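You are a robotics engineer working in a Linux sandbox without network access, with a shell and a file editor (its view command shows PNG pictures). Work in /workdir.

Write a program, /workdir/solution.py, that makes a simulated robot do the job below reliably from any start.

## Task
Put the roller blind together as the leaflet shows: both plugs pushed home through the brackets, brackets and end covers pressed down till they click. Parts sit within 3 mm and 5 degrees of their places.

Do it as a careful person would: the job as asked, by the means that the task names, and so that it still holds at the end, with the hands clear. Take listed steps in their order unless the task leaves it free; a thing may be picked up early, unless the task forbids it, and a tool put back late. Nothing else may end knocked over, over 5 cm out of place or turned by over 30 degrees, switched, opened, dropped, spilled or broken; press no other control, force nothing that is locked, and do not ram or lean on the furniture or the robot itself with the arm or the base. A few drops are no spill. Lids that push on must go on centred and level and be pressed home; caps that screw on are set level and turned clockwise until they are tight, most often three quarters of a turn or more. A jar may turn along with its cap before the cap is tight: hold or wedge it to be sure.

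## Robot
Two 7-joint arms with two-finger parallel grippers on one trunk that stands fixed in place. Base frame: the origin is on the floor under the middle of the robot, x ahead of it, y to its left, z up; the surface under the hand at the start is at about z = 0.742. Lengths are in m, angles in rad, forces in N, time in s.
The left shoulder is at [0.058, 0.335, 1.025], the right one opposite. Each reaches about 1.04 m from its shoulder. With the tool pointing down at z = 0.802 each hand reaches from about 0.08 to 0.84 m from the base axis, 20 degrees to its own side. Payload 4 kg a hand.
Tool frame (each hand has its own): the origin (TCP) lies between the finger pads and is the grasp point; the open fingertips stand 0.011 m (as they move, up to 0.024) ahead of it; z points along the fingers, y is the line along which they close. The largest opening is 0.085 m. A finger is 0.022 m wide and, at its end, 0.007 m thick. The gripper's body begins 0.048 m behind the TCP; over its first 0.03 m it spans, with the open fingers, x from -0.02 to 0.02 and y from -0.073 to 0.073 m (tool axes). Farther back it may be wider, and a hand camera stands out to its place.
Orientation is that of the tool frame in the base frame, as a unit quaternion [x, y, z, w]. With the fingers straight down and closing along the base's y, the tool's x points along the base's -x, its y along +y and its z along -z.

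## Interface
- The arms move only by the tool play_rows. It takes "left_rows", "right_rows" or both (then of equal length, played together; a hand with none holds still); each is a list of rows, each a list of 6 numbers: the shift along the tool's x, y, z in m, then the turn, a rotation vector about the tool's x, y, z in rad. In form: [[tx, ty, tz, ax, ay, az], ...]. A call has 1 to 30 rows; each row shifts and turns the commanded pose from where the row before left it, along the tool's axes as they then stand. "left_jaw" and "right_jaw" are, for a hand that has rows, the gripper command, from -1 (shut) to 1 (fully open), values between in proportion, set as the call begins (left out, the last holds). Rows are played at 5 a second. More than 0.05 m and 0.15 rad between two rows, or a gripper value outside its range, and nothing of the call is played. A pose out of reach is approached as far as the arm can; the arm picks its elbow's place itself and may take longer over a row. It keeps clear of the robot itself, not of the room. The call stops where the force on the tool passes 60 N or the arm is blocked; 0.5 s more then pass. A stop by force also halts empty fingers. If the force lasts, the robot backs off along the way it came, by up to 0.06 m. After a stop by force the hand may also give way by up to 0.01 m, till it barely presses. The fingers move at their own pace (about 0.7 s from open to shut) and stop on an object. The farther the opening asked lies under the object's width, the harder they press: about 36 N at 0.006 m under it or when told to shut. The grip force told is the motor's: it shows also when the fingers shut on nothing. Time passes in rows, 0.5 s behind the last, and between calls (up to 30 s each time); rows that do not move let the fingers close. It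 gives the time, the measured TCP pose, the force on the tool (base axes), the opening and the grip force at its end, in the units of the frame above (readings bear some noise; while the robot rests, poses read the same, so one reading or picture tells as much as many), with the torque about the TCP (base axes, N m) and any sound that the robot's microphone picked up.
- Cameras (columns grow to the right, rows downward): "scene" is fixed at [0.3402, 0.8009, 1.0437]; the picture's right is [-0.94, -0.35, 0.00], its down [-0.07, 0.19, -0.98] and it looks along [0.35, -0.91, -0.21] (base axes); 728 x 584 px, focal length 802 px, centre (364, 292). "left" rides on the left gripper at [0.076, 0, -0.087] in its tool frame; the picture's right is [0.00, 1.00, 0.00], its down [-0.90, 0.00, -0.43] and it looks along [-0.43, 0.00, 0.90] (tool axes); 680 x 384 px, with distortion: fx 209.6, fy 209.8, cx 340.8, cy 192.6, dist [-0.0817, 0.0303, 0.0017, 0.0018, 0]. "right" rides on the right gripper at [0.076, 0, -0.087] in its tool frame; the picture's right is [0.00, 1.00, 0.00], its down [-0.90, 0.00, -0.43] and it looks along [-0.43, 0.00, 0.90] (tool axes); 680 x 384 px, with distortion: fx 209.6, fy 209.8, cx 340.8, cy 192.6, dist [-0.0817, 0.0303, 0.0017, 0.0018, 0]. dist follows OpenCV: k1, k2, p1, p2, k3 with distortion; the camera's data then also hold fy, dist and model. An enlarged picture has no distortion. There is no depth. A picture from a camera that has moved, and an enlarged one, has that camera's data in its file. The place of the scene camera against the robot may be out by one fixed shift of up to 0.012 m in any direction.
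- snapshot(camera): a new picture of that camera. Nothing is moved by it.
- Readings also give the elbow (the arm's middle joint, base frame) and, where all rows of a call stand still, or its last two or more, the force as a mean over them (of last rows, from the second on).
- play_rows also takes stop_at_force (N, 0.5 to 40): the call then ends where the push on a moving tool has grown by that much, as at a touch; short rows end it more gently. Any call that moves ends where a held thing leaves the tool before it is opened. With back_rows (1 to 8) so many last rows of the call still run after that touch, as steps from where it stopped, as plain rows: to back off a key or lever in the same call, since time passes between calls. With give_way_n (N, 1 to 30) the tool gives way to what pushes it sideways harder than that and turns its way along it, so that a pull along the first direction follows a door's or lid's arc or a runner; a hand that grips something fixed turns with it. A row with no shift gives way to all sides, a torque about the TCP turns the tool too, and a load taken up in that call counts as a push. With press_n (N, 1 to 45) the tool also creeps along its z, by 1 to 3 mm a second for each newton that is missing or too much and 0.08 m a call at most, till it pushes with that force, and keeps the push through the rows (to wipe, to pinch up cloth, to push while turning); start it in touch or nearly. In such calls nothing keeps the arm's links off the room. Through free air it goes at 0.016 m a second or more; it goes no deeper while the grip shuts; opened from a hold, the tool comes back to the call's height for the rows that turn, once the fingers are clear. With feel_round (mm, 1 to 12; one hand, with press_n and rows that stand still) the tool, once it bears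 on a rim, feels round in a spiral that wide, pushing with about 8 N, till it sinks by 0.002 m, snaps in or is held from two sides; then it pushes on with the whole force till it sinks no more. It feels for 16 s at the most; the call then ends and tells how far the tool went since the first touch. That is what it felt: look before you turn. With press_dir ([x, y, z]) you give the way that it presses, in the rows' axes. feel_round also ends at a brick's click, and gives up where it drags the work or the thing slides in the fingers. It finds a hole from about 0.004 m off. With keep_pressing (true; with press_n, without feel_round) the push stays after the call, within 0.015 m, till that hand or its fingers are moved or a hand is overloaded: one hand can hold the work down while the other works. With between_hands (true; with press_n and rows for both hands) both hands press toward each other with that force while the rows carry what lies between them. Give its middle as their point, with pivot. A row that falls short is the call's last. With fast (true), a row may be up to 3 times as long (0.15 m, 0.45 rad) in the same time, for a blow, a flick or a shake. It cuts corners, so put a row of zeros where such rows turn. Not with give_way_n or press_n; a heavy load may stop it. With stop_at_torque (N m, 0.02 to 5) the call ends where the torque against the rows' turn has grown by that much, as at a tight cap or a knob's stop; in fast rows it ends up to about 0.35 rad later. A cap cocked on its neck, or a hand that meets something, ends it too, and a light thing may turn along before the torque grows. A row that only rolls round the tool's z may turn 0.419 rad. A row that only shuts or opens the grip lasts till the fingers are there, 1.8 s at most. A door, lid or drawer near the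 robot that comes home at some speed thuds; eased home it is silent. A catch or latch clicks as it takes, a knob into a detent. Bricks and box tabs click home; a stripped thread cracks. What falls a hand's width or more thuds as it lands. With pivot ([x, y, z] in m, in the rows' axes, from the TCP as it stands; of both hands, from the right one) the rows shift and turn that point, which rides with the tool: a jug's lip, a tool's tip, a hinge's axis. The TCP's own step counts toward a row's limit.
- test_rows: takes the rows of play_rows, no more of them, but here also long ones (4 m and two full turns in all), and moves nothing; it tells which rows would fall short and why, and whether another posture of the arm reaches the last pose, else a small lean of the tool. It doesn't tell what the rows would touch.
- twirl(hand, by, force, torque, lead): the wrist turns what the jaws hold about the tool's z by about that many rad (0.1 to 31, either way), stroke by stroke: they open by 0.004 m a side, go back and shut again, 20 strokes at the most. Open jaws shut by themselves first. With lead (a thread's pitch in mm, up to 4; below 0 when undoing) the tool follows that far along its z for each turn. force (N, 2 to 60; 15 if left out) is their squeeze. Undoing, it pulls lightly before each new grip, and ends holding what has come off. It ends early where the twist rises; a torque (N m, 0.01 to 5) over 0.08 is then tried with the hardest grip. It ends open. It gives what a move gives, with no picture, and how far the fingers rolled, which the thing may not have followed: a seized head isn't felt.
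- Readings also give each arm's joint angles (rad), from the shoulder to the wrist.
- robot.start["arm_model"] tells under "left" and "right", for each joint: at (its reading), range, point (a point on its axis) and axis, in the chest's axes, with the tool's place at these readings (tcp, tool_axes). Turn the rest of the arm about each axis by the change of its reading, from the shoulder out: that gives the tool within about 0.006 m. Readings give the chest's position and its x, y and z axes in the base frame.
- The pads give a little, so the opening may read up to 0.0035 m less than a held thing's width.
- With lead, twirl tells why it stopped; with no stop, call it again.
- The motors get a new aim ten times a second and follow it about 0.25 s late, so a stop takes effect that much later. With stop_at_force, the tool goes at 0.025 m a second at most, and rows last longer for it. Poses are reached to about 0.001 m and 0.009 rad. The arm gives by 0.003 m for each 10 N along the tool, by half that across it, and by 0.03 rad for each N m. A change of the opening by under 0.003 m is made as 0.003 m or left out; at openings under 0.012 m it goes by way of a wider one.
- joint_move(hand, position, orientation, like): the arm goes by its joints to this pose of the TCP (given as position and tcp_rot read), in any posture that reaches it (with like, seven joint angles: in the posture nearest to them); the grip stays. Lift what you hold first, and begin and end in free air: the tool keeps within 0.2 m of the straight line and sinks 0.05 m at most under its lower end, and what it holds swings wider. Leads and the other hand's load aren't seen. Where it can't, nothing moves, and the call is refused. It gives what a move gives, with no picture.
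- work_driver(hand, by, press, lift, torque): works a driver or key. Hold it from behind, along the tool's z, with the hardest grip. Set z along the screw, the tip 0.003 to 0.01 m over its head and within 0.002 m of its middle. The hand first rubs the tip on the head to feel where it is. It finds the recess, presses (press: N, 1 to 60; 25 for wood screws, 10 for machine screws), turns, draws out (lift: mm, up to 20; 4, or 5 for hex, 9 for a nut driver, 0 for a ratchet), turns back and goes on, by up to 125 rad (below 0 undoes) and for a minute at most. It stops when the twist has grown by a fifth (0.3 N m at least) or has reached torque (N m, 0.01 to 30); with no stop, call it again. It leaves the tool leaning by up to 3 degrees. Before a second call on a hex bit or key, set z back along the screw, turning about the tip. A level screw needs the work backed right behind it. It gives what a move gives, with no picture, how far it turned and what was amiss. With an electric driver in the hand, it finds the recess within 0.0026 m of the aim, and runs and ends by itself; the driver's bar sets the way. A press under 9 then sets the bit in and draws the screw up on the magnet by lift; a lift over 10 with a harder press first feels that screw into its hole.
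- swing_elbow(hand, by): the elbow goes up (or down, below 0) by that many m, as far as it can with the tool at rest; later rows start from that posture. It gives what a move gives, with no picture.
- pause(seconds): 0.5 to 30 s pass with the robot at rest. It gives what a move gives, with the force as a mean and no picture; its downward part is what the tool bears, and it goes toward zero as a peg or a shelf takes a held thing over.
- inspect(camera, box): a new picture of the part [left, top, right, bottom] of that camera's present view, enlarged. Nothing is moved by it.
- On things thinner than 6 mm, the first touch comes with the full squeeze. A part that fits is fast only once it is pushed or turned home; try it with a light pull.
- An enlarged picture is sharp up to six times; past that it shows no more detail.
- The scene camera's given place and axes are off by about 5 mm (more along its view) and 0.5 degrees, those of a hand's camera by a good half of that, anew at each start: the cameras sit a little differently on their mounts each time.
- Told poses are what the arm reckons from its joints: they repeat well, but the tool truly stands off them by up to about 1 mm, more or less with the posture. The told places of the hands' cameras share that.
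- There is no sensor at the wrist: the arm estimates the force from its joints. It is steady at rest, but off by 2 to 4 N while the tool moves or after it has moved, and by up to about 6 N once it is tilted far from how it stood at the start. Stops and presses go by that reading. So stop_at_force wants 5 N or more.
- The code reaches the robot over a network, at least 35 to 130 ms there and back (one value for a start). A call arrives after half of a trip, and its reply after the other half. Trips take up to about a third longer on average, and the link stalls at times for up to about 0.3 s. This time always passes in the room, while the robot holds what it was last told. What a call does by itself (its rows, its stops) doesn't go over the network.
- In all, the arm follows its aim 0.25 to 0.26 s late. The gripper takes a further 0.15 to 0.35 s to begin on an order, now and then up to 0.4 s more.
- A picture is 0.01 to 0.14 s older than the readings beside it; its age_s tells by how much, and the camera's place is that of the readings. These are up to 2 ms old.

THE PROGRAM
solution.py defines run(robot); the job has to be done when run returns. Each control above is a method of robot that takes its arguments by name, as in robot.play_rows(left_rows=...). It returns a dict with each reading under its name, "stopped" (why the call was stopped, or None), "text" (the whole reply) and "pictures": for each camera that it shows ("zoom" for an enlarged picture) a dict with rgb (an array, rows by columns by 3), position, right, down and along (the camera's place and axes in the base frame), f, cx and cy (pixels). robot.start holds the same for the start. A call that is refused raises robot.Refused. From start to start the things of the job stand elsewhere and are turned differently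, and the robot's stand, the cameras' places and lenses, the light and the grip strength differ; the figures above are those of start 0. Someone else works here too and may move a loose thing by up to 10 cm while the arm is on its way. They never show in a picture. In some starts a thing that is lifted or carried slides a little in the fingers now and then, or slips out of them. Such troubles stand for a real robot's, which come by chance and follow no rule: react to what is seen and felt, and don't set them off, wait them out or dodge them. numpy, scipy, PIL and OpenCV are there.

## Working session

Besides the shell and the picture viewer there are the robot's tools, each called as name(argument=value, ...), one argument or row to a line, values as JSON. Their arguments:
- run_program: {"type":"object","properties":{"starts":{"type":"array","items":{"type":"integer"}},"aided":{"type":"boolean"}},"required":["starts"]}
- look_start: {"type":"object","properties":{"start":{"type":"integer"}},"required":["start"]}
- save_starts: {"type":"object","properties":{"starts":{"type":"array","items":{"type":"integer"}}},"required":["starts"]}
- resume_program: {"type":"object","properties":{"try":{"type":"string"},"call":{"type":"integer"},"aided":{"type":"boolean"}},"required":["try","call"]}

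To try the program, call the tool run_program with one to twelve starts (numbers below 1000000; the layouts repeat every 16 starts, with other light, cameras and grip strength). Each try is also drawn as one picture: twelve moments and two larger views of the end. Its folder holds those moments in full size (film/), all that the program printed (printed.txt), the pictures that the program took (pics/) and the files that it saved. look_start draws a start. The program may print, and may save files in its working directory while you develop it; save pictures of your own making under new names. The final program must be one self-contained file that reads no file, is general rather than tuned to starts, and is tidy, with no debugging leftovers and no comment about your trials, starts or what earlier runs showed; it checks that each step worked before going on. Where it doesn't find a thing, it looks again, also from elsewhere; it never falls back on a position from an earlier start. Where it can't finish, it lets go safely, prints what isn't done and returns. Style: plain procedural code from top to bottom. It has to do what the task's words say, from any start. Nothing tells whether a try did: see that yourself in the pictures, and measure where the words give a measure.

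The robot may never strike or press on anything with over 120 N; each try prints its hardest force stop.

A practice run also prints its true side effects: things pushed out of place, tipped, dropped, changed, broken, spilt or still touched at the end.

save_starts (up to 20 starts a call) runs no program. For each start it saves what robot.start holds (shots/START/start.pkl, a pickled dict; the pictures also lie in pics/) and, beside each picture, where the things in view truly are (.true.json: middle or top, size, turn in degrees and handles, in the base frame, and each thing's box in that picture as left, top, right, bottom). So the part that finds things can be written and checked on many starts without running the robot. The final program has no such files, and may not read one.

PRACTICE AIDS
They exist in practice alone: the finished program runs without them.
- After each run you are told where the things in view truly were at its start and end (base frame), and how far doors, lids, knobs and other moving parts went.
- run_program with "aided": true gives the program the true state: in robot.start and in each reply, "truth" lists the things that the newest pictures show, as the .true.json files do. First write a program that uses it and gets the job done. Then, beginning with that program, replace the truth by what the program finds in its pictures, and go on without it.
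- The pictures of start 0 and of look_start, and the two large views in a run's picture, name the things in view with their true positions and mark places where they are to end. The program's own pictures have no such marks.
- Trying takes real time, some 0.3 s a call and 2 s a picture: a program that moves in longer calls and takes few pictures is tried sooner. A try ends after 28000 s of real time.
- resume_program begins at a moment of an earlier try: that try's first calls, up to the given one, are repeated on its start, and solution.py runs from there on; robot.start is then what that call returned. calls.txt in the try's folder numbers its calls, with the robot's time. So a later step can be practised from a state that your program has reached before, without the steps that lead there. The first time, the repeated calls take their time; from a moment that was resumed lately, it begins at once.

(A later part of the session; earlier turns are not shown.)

```bash
cd /workdir && cat src/e_find.py src/f_handle.py
```

```text
# ---------------------------------------------------------------- finding things on the table

CELL = 0.004
MAP = np.stack(np.meshgrid(np.arange(0.1, 1.1, CELL), np.arange(-0.6, 0.8, CELL), indexing="ij"), axis=-1)
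ON_TABLE = [8 * MM, 8 * MM, 3 * MM, 0.5 * DEG, 0.5 * DEG, 10 * DEG]
LEANING = [8 * MM] * 3 + [15 * DEG] * 3


def add_edge_maps(view):
    """Gives a view the strength of its sharp edges, and that in each of eight directions."""
    across, down = (cv2.Sobel(view.image, cv2.CV_32F, *order, scale=1 / 8) for order in ((1, 0), (0, 1)))
    xx, yy, xy = (np.sum(a * b, axis=2) for a, b in ((across, across), (down, down), (across, down)))
    slope = np.sqrt(np.hypot(xx - yy, 2 * xy))
    sharp = np.maximum(slope - cv2.GaussianBlur(slope, (0, 0), 3), 0)
    angle = np.arctan2(2 * xy, xx - yy) / 2
    grain = cv2.medianBlur(np.clip(slope * 2000, 0, 255).astype(np.uint8), 61) / np.float32(2000)
    least = np.clip(1.8 * grain, 0.016, 0.04 if state.lens[view.hand]["rgb"].mean() > 30 else 0.08)
    view.busy = cv2.dilate(np.float32(cv2.blur(sharp, (3, 3)) > least), np.ones((5, 5)))
    view.directed = np.array([sharp ** 2 / (sharp ** 2 + 0.025 ** 2) * np.cos(angle - k * np.pi / 8) ** 8 for k in range(8)])


def map_table(views, known=()):
    """Marks the cells of the table that are bare, and guesses how high unknown things stand on the others."""
    points = np.dstack([MAP, np.full(MAP.shape[:2], state.table)])
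    seen, busy = np.zeros((2, *MAP.shape[:2]), bool)
    for view in views:
        where = pixels(view, apply(inv(camera_of(view)), points))
        inside = in_picture(view, where, 3)
        for solids, place, *_ in view.hiders + [(item.form.solids, item.pose) for item in known]:
            inside[inside] = ~hidden(apply(inv(place), points[inside]), apply(inv(place), camera_of(view)[:3, 3]), solids, 4 * MM)
        seen |= inside
        busy |= inside & (sample(view.busy, where) > 0.5)
    specks, _ = ndimage.label(busy, np.ones((3, 3)))
    busy &= np.bincount(specks.ravel())[specks] > 15
    patches, _ = ndimage.label(ndimage.binary_erosion(seen & ~busy, iterations=2))
    bare = ndimage.binary_dilation(patches == np.bincount(patches[patches > 0]).argmax(), iterations=2)
    hull = cv2.convexHull(np.argwhere(bare)[:, ::-1].astype(np.int32))
    top = cv2.fillConvexPoly(np.zeros(bare.shape, np.uint8), hull, 1)
    state.taken = (cv2.dilate(top, np.ones((25, 25))) > 0) & ndimage.binary_dilation(~bare, iterations=3)
    state.bare = bare
    behind = MAP[..., 0] > 0.6 if state.rail is None else apply(inv(state.rail), points)[..., 1] > 0.05
    state.heights = np.minimum(1.7 * ndimage.distance_transform_edt(~bare) * CELL, np.where(behind, 0.27, 0.05))
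    for hand in {view.hand for view in views}:
        spots = [(view, pixels(view, apply(inv(camera_of(view)), points[ndimage.binary_erosion(bare, iterations=2)]))) for view in views if view.hand == hand]
        state.table_colour[hand] = np.median(np.vstack([sample(view.image, where[in_picture(view, where, 3)]) for view, where in spots]), axis=0)


def coloured(kind, view):
    """Where a view has a kind's colour. Colours count from the table's, blueness in steps from that to grey."""
    table = state.table_colour[view.hand]
    low, high = np.transpose(kind.colour)
    contrast = (cv2.blur(view.image, (3, 3)) - table) / [1, max(GREY_BLUENESS - table[1], 0.25), 1]
    return cv2.morphologyEx(np.all((contrast > low) & (contrast < high), axis=2).astype(np.float32), cv2.MORPH_OPEN, np.ones((3, 3)))


def lone_patches(mask, view, radius):
    """The patches of a mask that are about as large as a part."""
    _, labels, sizes, _ = cv2.connectedComponentsWithStats(mask.astype(np.uint8))
    extent = sizes[:, 2:4].max(axis=1) / view.f * (camera_of(view)[2, 3] - state.table)
    return mask * ((extent > 0.8 * radius) & (extent < 5 * radius))[labels]


def colour_contrast(kind, item, views):
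    """How much more of a kind's colour there is just inside a body's silhouette than outside it."""
    found = [np.zeros(3)]
    for view in views:
        edge = outline(item.form, item.pose, view, view.hiders)
        if edge.rim.any():
            step = edge.normals * view.f * MM / edge.seen[:, 2:]
            inside, outside = sample(coloured(kind, view), np.array([edge.where - 2 * step, edge.where + 4 * step]))
            found.append((inside - 0.7 * outside)[edge.rim])
    return np.concatenate(found).mean()


def resting(way, place, yaw):
    return frame(place, rot(yaw * Z)) @ way.pose


def on_table(places):
    return np.c_[places, np.full(len(places), state.table)]


def spaced(weights, count):
    """So many indices, each standing for the same sum of weights."""
    sums = np.cumsum(weights)
    return np.searchsorted(sums, (np.arange(count) + 0.5) / count * sums[-1])


def stride(kind):
    """How many cells of the map lie between the places at which a kind is tried."""
    return 1 if kind.radius < 0.1 else 3


def likely_places(kind, views, cells, lone=False):
    """The places among some cells of the map that have a kind's colour about them, if asked in a patch of its size."""
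    every = stride(kind)
    places = on_table(MAP[::every, ::every][cells[::every, ::every]])
    likely = np.zeros(len(places), bool)
    for view in views if len(places) else []:
        mask = lone_patches(coloured(kind, view), view, kind.radius) if lone else coloured(kind, view)
        where = pixels(view, apply(inv(camera_of(view)), places + 0.02 * Z))
        likely |= in_picture(view, where, 0) & (sample(cv2.blur(mask, (int(0.09 * view.f),) * 2), where) > 0.08)
    return places[likely]


def outline_scores(way, yaws, places, views, maps):
    """How well a part's outline meets the edges and the colours in the views, at each yaw and place."""
    form = packed(way.form.rows[::1 + len(way.form.rows) // 1000 * 2], way.form.solids)
    sums = np.zeros((4, len(yaws), len(places)))
    tiles = np.unique(np.floor((places - places.min(axis=0)) / 0.2), axis=0, return_inverse=True)[1].ravel()
    for view, planes in zip(views, maps):
        to_camera = inv(camera_of(view))
        near = in_picture(view, pixels(view, apply(to_camera, places + 0.02 * Z)), -np.ptp(form.points, axis=0).max() * view.f)
        for tile in np.unique(tiles[near]):
            members = np.flatnonzero(near & (tiles == tile))
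            middle = places[members].mean(axis=0)
            offsets = ((places[members] - middle) @ to_camera[:3, :3].T).astype(np.float32)
            for k, yaw in enumerate(yaws):
                edge = outline(form, resting(way, middle, yaw), view)
                direction = np.round(np.arctan2(edge.normals[:, 1], edge.normals[:, 0]) * 8 / np.pi).astype(int) % 8
                weights = edge.lengths / np.sqrt(ndimage.uniform_filter1d(np.bincount(direction, edge.lengths, 8), 3, mode="wrap")[direction] + 1e-6)
                lines, rim = spaced(weights * np.where(edge.rim, 1, 0.4), 40), spaced(weights * edge.rim, 20)
                outward = np.c_[edge.normals[rim], np.zeros(20)] * MM
                points = np.r_[edge.seen[lines], edge.seen[rim] - 2 * outward, edge.seen[rim] + 6 * outward, edge.seen[rim]]
                plane = np.r_[direction[lines], np.repeat([8, 9, 10], 20)]
                spot = pixels(view, points[:, None].astype(np.float32) + offsets) + 1.5
                column, row = np.moveaxis(np.clip(spot, 0, np.array(planes.shape[:0:-1]) - 1).astype(int), 2, 0)
                sums[:, k, members] += [part.mean(axis=0) for part in np.split(planes[plane[:, None], row, column], [40, 60, 80])]
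    edges, inside, outside = sums[:3] / (sums[3] + 0.15)
    return edges * (inside - 0.7 * outside)


def candidates(kind, ways, views, places, count):
    """For each way to rest, so many poses at which a part's outline scores best. Gives score, way and pose, the best first."""
    if len(places) == 0:
        return []
    spacing, maps, found = stride(kind) * CELL, [], []
    for view in views:
        mask, slack = coloured(kind, view), np.ones((int(spacing * view.f / 0.7) * 2 + 1,) * 2)
        planes = [cv2.dilate(plane, slack) for plane in (*view.directed, mask)] + [cv2.erode(mask, slack), np.ones_like(mask)]
        maps.append(np.pad([cv2.blur(plane, (3, 3)) for plane in planes], ((0, 0), (1, 1), (1, 1))))
    for way in ways:
        yaws = np.linspace(0, way.turn, int(np.ceil(way.turn * kind.radius / (1.4 * spacing))), endpoint=False)
        scores = outline_scores(way, yaws, places, views, maps)
        for _ in range(count):
            k, j = np.unravel_index(scores.argmax(), scores.shape)
            found.append((scores[k, j], way, resting(way, places[j], yaws[k])))
            turned = np.abs(wrap((yaws - yaws[k]) * FULL / way.turn)) * way.turn / FULL
            scores[np.ix_(turned < 0.5, np.linalg.norm(places - places[j], axis=1) < 3.8 * spacing)] = 0
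    return sorted(found, key=lambda candidate: -candidate[0])


def search(kind, ways, views, places, count, spread=ON_TABLE):
    """Parts that rest in some ways at some places, as fitted to the views, each with its merit."""
    found = []
    for _, way, pose in candidates(kind, ways, views, places, count)[:4 * count]:
        part = fit([body(way.form, pose, spread)], views, stride(kind) * 3.8 * MM)
        in_view = min(part.length / (4 * kind.radius), 1)
        part.merit = (part.share * in_view) ** 2 * max(colour_contrast(kind, part, views), 0) ** 0.7
        found.append(part)
    for view in views:
        view.shift = SAME
    return found


def credit(name, place):
    """How much a find counts: more near where such a part was let go, less far from the rail or where a close look has shown none."""
    near = np.exp(-np.sum((place - state.last_seen[name])[:2] ** 2) / 0.17 ** 2) if name in state.last_seen else 0
    far = 0 if state.rail is None else np.linalg.norm(place - state.rail[:3, 3]) / 0.45
    return (0.4 + 0.6 / (1 + far ** 8) + 1.5 * near) * 0.3 ** sum(each == name and np.linalg.norm(place - spot) < 0.025 for each, spot in state.refuted)


def find_rail(views):
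    """The assembly's pose, with x toward the robot's right."""
    way = rest(assembly(), RAIL_HEIGHT / MM, turn=FULL if state.fitted else HALF)
    kind = Record(radius=0.2, colour=GREY)
    spread = np.multiply(ON_TABLE, [1, 1, 1 if state.levels else 4, 1, 1, 1])
    found = search(kind, [way], views, likely_places(kind, views, state.taken), 8, spread)
    for rail in found:
        rail.pose = rail.pose @ (TURNED if rail.pose[1, 0] > 0 and not state.fitted else SAME)
        rail.merit *= credit("rail", rail.pose[:3, 3]) * (rail.pose[1, 0] < 0)
    best = max(found, key=lambda rail: rail.merit)
    note('rail', [(round(r.share, 2), round(r.merit, 2), centre(r)[:2].round(2)) for r in sorted(found, key=lambda r: -r.merit)[:4]])
    if best.share < 0.55:
        raise Failed("the rail is not to be seen")
    return level(best.pose)


def sight_fingers(hand):
    """Shifts a camera's mount so that it sees the hand's own open fingers where they are. Tells whether it found them."""
    view, pads = look(hand, tool(hand)[:3, 3], 0.036), Record(form=pads_shape(gap(hand)), pose=tool(hand))
    view.hiders = []
    for step in (4 * MM, 2 * MM):
        guesses = [body(pads.form, shifted(pads.pose, by), [0.01] * 3 + [1e-4] * 3) for by in itertools.product((-step, 0, step), repeat=3)]
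        pads = max((fit([guess], [view], step) for guess in guesses), key=lambda item: item.share)
    note('fingers', hand, pads.share, show(inv(tool(hand)) @ pads.pose)); dump('fingers', view, [pads])
    if pads.share > 0.75:
        state.mount[hand] = state.mount[hand] @ frame((tool(hand) - pads.pose)[:3, 3] @ camera_of(view)[:3, :3])
    return pads.share > 0.75


def calibrate(hand):
    """Corrects a hand camera's mount from views of the fingers and of the rail's near end, and takes the table's height from them."""
    side, obstacles = SIDE[hand], known_points()
    end, flat = apply(state.rail, (-side * 0.17, 0, 0)), [0.01, 0.01, 0.01, 0.02 * DEG, 0.02 * DEG, 3 * DEG]
    park(OTHER[hand])
    travel(hand, viewpoint(hand, apply(state.rail, (-side * 0.08, 0, 0)), upright(0, 0.15), 0.33))
    sighted, views = sight_fingers(hand), [look(hand, state.rail[:3, 3], 0.14)]
    rail = fit([body(RAIL, state.rail, flat)], views, 6 * MM)
    if rail.share < 0.55:
        state.refuted.append(("rail", state.rail[:3, 3]))
        raise Failed("the rail is not where it seemed to be")
    for yaw, lean, toward in ((side * 2.4, 0.35, 0), (side * 1.7, 0.25, -side * 1.5), (0, 0.1, 0), (-side * 1.7, 0.25, side * 1.5)):
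        pose = viewpoint(hand, end, upright(yaw, lean, toward), 0.21)
        if effort(hand, pose, WIDEST, obstacles) < 3:
            travel(hand, pose)
            sighted = sighted or sight_fingers(hand)
            views.append(look(hand, end, 0.05))
    for start in (6 * MM, 2 * MM):
        rail = fit([body(RAIL, rail.pose, flat)], views, start, (0.2 if sighted else 3) * MM)
    note('calibrated', hand, len(views), rail.share, show(rail.pose), show(state.mount[hand]))
    if rail.share < 0.6:
        state.mount[hand] = SAME
        state.refuted.append(("rail", state.rail[:3, 3]))
        raise Failed("the rail is not where it was")
    state.rail, state.levels[hand] = level(rail.pose), rail.pose[2, 3] - RAIL_HEIGHT
    state.table = np.mean(list(state.levels.values()))


def wanted(name):
    """How many parts of a kind still lie loose."""
    held = state.grip is not None and state.grip.name == name
    return sum(step[0] == name and step not in on_rail() for step in STEPS) - held


def loose_parts():
    return [part for name, parts in state.found.items() for part in parts[:wanted(name)]]


def find_parts(name, views):
    """The likely parts of a kind, best first, without doubles and without those that are fitted."""
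    kind, parts, kept = KINDS[name], [], []
    for lone, near in ((True, False), (False, True), (False, False)):
        if sum(part.merit > 0.36 for part in kept) >= wanted(name):
            break
        focus = state.last_seen.get(name, centre(kept[0]) if kept else state.rail[:3, 3])
        cells = np.linalg.norm(MAP - focus[:2], axis=2) < 0.15 if near else state.taken
        parts += search(kind, kind.rests, views, likely_places(kind, views, cells, lone), 4 * wanted(name))
        kept, taken = [], [centre(Record(form=KINDS[step[0]].form, pose=state.rail @ seat_of(*step))) for step in on_rail()]
        for part in parts:
            part.name, part.rank = name, part.merit * credit(name, centre(part))
        for part in sorted(parts, key=lambda part: -part.rank):
            if part.rank > 0.08 and all(np.linalg.norm(centre(part) - place) > 0.025 for place in taken):
                kept.append(part)
                taken.append(centre(part))
    note(name, [(round(p.share, 2), round(p.merit, 2), round(p.rank, 2), centre(p)[:2].round(3)) for p in kept[:4]])
    return kept


def survey(names):
    """Looks over the table with both hands and finds the rail and loose parts. Each survey looks from other places."""
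< truncated lines 264-271 >
... for x in (0.34, 0.52, 0.70):
        spots = {hand: np.array([x, y, state.table]) + aside for hand, y in (("right", -0.09), ("left", 0.35))}
        for hand, spot in spots.items():
            travel(hand, viewpoint(hand, spot, upright(0, 0.2), 0.36))
        views += [look(hand, spots[hand], 0.16) for hand in HANDS]
    for view in views:
        add_edge_maps(view)
    map_table(views)
    state.rail = find_rail(views)
    if len(state.levels) < 2:
        map_table(views, [Record(form=RAIL, pose=state.rail)])
        for hand in HANDS:
            if hand not in state.levels:
                calibrate(hand)
    map_table(views)
    state.found.update({name: find_parts(name, views) for name in names})
    state.borne += [apply(state.rail, (x, 0, 0)) for x in (-0.2, 0.2)] + [centre(part) for part in loose_parts() if part.merit > 0.45]
    map_table(views, [Record(form=assembly(), pose=state.rail)] + loose_parts())

# ---------------------------------------------------------------- taking parts up and putting them down

def easiest(hand, name, pose, held, opening, obstacles):
    """The cost and the pose of the easiest of a part's twins for a hand that holds it as held."""
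    poses = [pose @ twin for twin in KINDS[name].twins]
    costs = [effort(hand, twin @ inv(held), opening, obstacles) for twin in poses]
    return min(costs), poses[int(np.argmin(costs))]


def holds_at(name, pose, obstacles, options):
    """For each option (hand, grasp) that can hold a part at a pose: the cost and the part's twin."""
    found = {key: easiest(key[0], name, pose, inv(KINDS[name].grasps[key[1]].pose), KINDS[name].grasps[key[1]].opening, obstacles)
             for key in options}
    return {key: value for key, value in found.items() if value[0] < np.inf}


def free_spots(part):
    """Bare places with room for a part, and their costs. They lie among the places where the table has borne something."""
    blobs, _ = ndimage.label(~state.bare)
    distance = np.linalg.norm(MAP - centre(part)[:2], axis=2)
    own = np.isin(blobs, np.setdiff1d(blobs[distance < 0.02], blobs[distance > 0.075]))
    room = ndimage.distance_transform_edt(state.bare | own) * CELL
    hull = cv2.convexHull(np.float32(state.borne)[:, :2].copy())
    places, room, distance = (each[::5, ::5][room[::5, ::5] > KINDS[part.name].radius] for each in (MAP, room, distance))
    outside = np.array([-cv2.pointPolygonTest(hull, place.tolist(), True) for place in places])
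    costs = 40 * np.maximum(0.05 - room, 0) + distance + 10 * np.maximum(outside, 0)
    return [(on_table(places)[k], costs[k]) for k in np.argsort(costs) if outside[k] < 0.03][:70]


def fitting_hands(name, end):
    return ["left" if end == LEFT_END else "right"] if "plug" in name else HANDS


def lay_options(part, end, obstacles):
    """Poses on the table, each with the cost of taking the part from there to its seat, the cheapest first."""
    name, spots = part.name, free_spots(part)
    options = [(hand, k) for hand in fitting_hands(name, end) for k, grasp in enumerate(KINDS[name].grasps) if grasp.seats]
    at_seat = holds_at(name, state.rail @ seat_of(name, end), obstacles, options)
    found = []
    for way in (way for way in KINDS[name].rests if way.lay):
        lays = []
        for (place, crowding), yaw in itertools.product(spots, np.arange(0, way.turn, 30 * DEG)):
            pose = resting(way, place, yaw)
            costs = [cost + at_seat[key][0] for key, (cost, _) in holds_at(name, pose, obstacles, at_seat).items()]
            if costs:
                lays.append(Record(cost=min(costs) + crowding, name=name, form=way.form, pose=pose))
        found += sorted(lays, key=lambda lay: lay.cost)[:200]
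    return sorted(found, key=lambda lay: lay.cost)


def rough_grasps(part):
    """Grips from above across a part's middle, each with a cost for how unsure it is: askew, shallow or on corners."""
    points = apply(part.pose, part.form.points)
    leans = [(0, 0)] + [(lean, toward * DEG) for lean in (0.25, 0.5) for toward in range(0, 360, 45)]
    for yaw, lean in itertools.product(range(0, 360, 10), leans):
        axes = upright(yaw * DEG, *lean)
        local = points[np.abs((points - centre(part)) @ axes[:, 0]) < 0.013] @ axes
        width = np.ptp(local[:, 1])
        touched = [local[np.abs(local[:, 1] - side) < 1.5 * MM] for side in (local[:, 1].min(), local[:, 1].max())]
        ends = np.array([each.mean(axis=0) for each in touched])
        skew, narrow = np.ptp(ends, axis=0)[::2], sum(max(0.012 - np.ptp(each[:, 0]), 0) for each in touched)
        if width < 0.07 and skew[0] < 0.012 and skew[1] < 0.5 * width:
            for depth in (0.01, 0.005, 0.001):
                pose = frame(axes @ (centre(part) @ axes[:, 0], ends[:, 1].mean(), ends[:, 2].max() + depth - fingertip(width)), axes)
                yield (Record(pose=inv(part.pose) @ pose, width=round(width, 3), opening=round(width + 0.014, 3), give=0.5 * width),
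                       3 * np.linalg.norm(skew) / width + 60 * (0.01 - depth + narrow))


def ways_on(name, end, obstacles, options, lays):
    """For each option (hand, grasp): the cost of going on from that hold, right to the seat or else by one of the lays."""
    direct = [key for key in options if key[0] in fitting_hands(name, end) and KINDS[name].grasps[key[1]].seats]
    at_seat = holds_at(name, state.rail @ seat_of(name, end), obstacles, direct)
    found = {key: Record(cost=at_seat.get(key, [np.inf])[0], lay=None) for key in options}
    for lay in lays:
        for key, (cost, _) in holds_at(name, lay.pose, obstacles, [key for key in found if found[key].cost > lay.cost + 1.2]).items():
            found[key] = cheapest([found[key], Record(cost=0.5 * cost + lay.cost + 1.0, lay=lay)])
    return {key: way for key, way in found.items() if way.cost < np.inf}


def cheapest(plans):
    return min(plans, key=lambda plan: plan.cost, default=Record(cost=np.inf))


def plan_from(name, pose, obstacles, ways):
    """The best plan to take a part from a pose and go on in one of some ways."""
    return cheapest(Record(cost=cost + ways[key].cost, hand=key[0], grasp=KINDS[name].grasps[key[1]], twin=inv(pose) @ twin, lay=ways[key].lay)
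                    for key, (cost, twin) in holds_at(name, pose, obstacles, ways).items())


def plan_to_clear(part, obstacles, ways):
    """The best plan to carry a part, level as it lies, to where its own grasps get at it."""
    standing = shifted(part.pose, -np.r_[centre(part)[:2], apply(part.pose, part.form.points)[:, 2].min()])
    picks = [(doubt + max(effort(hand, part.pose @ grasp.pose, opening, obstacles) for opening in (grasp.opening, grasp.width)), hand, grasp)
             for grasp, doubt in rough_grasps(part) for hand in HANDS]
    poses = [(frame(place, rot(yaw * DEG * Z)) @ standing, crowding) for place, crowding in free_spots(part)[::2] for yaw in (0, -60, 60, 180)]
    lays = [Record(cost=crowding + plan_from(part.name, pose, obstacles, ways).cost, name=part.name, form=part.form, pose=pose)
            for pose, crowding in poses]
    return cheapest(Record(cost=2 + cost + lay.cost + effort(hand, shifted(lay.pose, 0.01 * Z) @ grasp.pose, grasp.opening, obstacles),
                           hand=hand, grasp=grasp, twin=SAME, lay=lay)
                    for cost, hand, grasp in sorted(picks, key=lambda pick: pick[0])[:10] for lay in lays)


def plan_pick(part, end):
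    """Chooses hand and grasp: one that seats the part, or one that lays it down to be taken again."""
    name, obstacles = part.name, known_points(but=part)
    options = list(itertools.product(HANDS, range(len(KINDS[name].grasps))))
    best = plan_from(name, part.pose, obstacles, ways_on(name, end, obstacles, options, []))
    if best.cost > 2.2:
        ways = ways_on(name, end, obstacles, options, lay_options(part, end, obstacles))
        best = plan_from(name, part.pose, obstacles, ways)
        if best.cost > 3:
            best = cheapest([best, plan_to_clear(part, obstacles, ways)])
    if best.cost == np.inf:
        raise Failed(f"the {name} is out of reach")
    note('plan', name, best.hand, [k for k, g in enumerate(KINDS[name].grasps) if g is best.grasp], 'cost %.2f' % best.cost, best.lay and show(best.lay.pose))
    return best


def loose_hiders(but=None):
    return [(part.form.solids, part.pose, MM) for part in loose_parts() if part is not but]


def look_at_part(hand, part, margin):
    """A view of a loose part that knows what may hide it."""
    view = look(hand, centre(part), KINDS[part.name].radius + margin)
    view.hiders += [(assembly().solids, state.rail, MM)] + loose_hiders(but=part)
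    return view


def refind(part, hand, start):
    """Corrects a loose part's pose by a close look. Tells the share of its edges that were found."""
    view = look_at_part(hand, part, 0.02)
    loose = [10 * MM, 10 * MM, 3 * MM if part.name == "roller" else 0.6 * MM, DEG, DEG, 15 * DEG]
    near, far = (fit([body(part.form, part.pose, loose)], [view], reach) for reach in (start, 3 * start))
    seen = far if far.share > near.share + 0.08 else near
    note('refind', part.name, hand, '%.2f' % seen.share, dd(seen.pose, part.pose), true_off(part.name, seen)); dump('refind', view, [seen])
    if seen.share > 0.55:
        part.pose = seen.pose
    return seen.share


def examine(part, hand):
    """Looks from three sides for a part that may lean on something or lie on it. Tells the share of its edges that were found."""
    kind, place, views = KINDS[part.name], centre(part), []
    for _ in range(3):
        sights = np.reshape([unit(view.told[:3, 3] - place) for view in views], (-1, 3))
        go_to_see(hand, place, 0.22 + kind.radius,
                  lambda eye: 2 * abs(unit(eye - place)[2] - 0.85) + 8 * np.sum(np.maximum(sights @ unit(eye - place) - 0.65, 0)))
        views.append(look_at_part(hand, part, 0.06))
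        add_edge_maps(views[-1])
    places = likely_places(kind, views, np.linalg.norm(MAP - place[:2], axis=2) < 0.03 * stride(kind))
    lifted = np.vstack([places + lift * MM * Z for lift in (0, 6, 12)])
    found = search(kind, kind.rests, views, places, 3)
    for item in found:
        item.merit *= 1.1
    found += search(kind, kind.leanings, views, lifted, 5, LEANING)
    seen = max(found, key=lambda item: item.merit, default=Record(merit=0))
    if seen.merit < 0.25:
        return 0
    note('examine', part.name, '%.2f %.2f' % (seen.share, seen.merit), show(seen.pose), true_off(part.name, seen)); [dump('examine', view, [seen]) for view in views]
    part.form, part.pose = seen.form, seen.pose
    return seen.share


def confirmed_part(name, end):
    """A loose part of a kind, once a slanted close look has shown it: one that lies in the way, else the one nearest to an end of the rail."""
    def urgency(part):
        place = apply(inv(state.rail), centre(part))
        return part.rank > 0.3, abs(place[1]) < 0.06, end * place[0]

    while state.found.get(name):
        part = max(state.found[name][:wanted(name)], key=urgency)
        place = centre(part)
        hand = "left" if place[1] > 0.1 else "right"
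        park(OTHER[hand])
        slant = 0.0 if name == "roller" else 0.45
        go_to_see(hand, place, 0.19 + KINDS[name].radius,
                  lambda eye: 2 * abs(unit(eye - place)[2] - 0.85) + 3 * abs(abs(unit(eye - place) @ part.pose[:3, 0]) - slant))
        if refind(part, hand, 3 * MM) > 0.72 or examine(part, hand) > 0.62:
            return part
        state.refuted.append((name, place))
        state.found[name] = [other for other in state.found[name] if other is not part and other.rank > 0.3]
    raise Failed(f"no {name} is to be seen")


def close_on(hand, goal, grasp, name):
    """Lowers the open fingers to a pose and shuts them on a part."""
    glide(hand, shifted(goal, 0.045 * Z))
    feel(hand, goal, 0.005, (10, 13))
    told('down', hand, goal)
    state.mishaps[hand].append(goal)
    if apart(tool(hand), goal)[0] > 4 * MM:
        raise Failed(f"the fingers met something over the {name}")
    jaws(hand, 0)
    told('grip', hand, goal)
    if not -grasp.give < gap(hand) - grasp.width < 2 * MM:
        jaws(hand, grasp.opening)
        raise Failed(f"the fingers missed the {name}")
    state.mishaps[hand].pop()


def pick(part, plan):
    hand, grasp = plan.hand, plan.grasp
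    park(OTHER[hand])
    rise(hand)
    jaws(hand, grasp.opening)
    goal = part.pose @ plan.twin @ grasp.pose
    travel(hand, shifted(goal, 0.06 * Z), goal)
    if refind(part, hand, 2 * MM) < 0.55:
        raise Failed(f"the {part.name} is not where it was")
    goal = part.pose @ plan.twin @ grasp.pose
    close_on(hand, goal, grasp, part.name)
    held = inv(tool(hand)) @ part.pose @ plan.twin
    held[1, 3] -= (held @ grasp.pose)[1, 3]
    state.grip = Record(hand=hand, name=part.name, form=KINDS[part.name].form, held=held, grasp=grasp, taken_at=goal)
    state.found[part.name] = [other for other in state.found[part.name] if other is not part]
    state.placed = False
    glide(hand, shifted(goal, 0.02 * Z), 0.005)
    rise(hand)


def release():
    grip, state.grip = state.grip, None
    state.last_seen[grip.name] = tool(grip.hand)[:3, 3]
    jaws(grip.hand, grip.grasp.opening)


def lay_down(goal):
    """Lowers the tool toward a pose till the held part bears on the table, and lets go."""
    hand = state.grip.hand
    travel(hand, shifted(goal, 0.035 * Z), goal)
    for newtons in (6, 8, 11):
        if glide(hand, shifted(goal, -7 * MM * Z), 1.5 * MM, stop_at_force=newtons) and goal is not state.grip.taken_at:
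            state.mishaps[hand].append(goal)
            raise Failed(f"nothing bears the {state.grip.name}")
        if tool(hand)[2, 3] < goal[2, 3] + 2 * MM:
            break
    told('laid', hand, goal)
    glide(hand, shifted(tool(hand), 0.5 * MM * Z))
    release()
    rise(hand)


def fetch(part, end):
    """Ends with a part in a grasp in which it can be fitted."""
    for _ in range(3):
        plan = plan_pick(part, end)
        pick(part, plan)
        if plan.lay is None:
            return
        held = state.grip.held
        lay_down(easiest(plan.hand, part.name, plan.lay.pose, held, plan.grasp.opening, known_points())[1] @ inv(held))
        part = plan.lay
        if refind(part, plan.hand, 3 * MM) < 0.62:
            raise Failed(f"the {part.name} did not stay where it was laid")
    raise Failed(f"the {part.name} can't be taken the right way")


def free_hands():
    """Lifts both hands off whatever they touch. A carried part is put back where it was taken."""
    for hand in sorted(HANDS, key=holds):
        if not holds(hand) and state.reading[f"{hand}_grip_force"] > 3 and gap(hand) > 2 * MM:
            jaws(hand, min(gap(hand) + 0.02, WIDEST))
        rise(hand)
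    if state.grip is not None:
        park(OTHER[state.grip.hand])
        lay_down(state.grip.taken_at)
```

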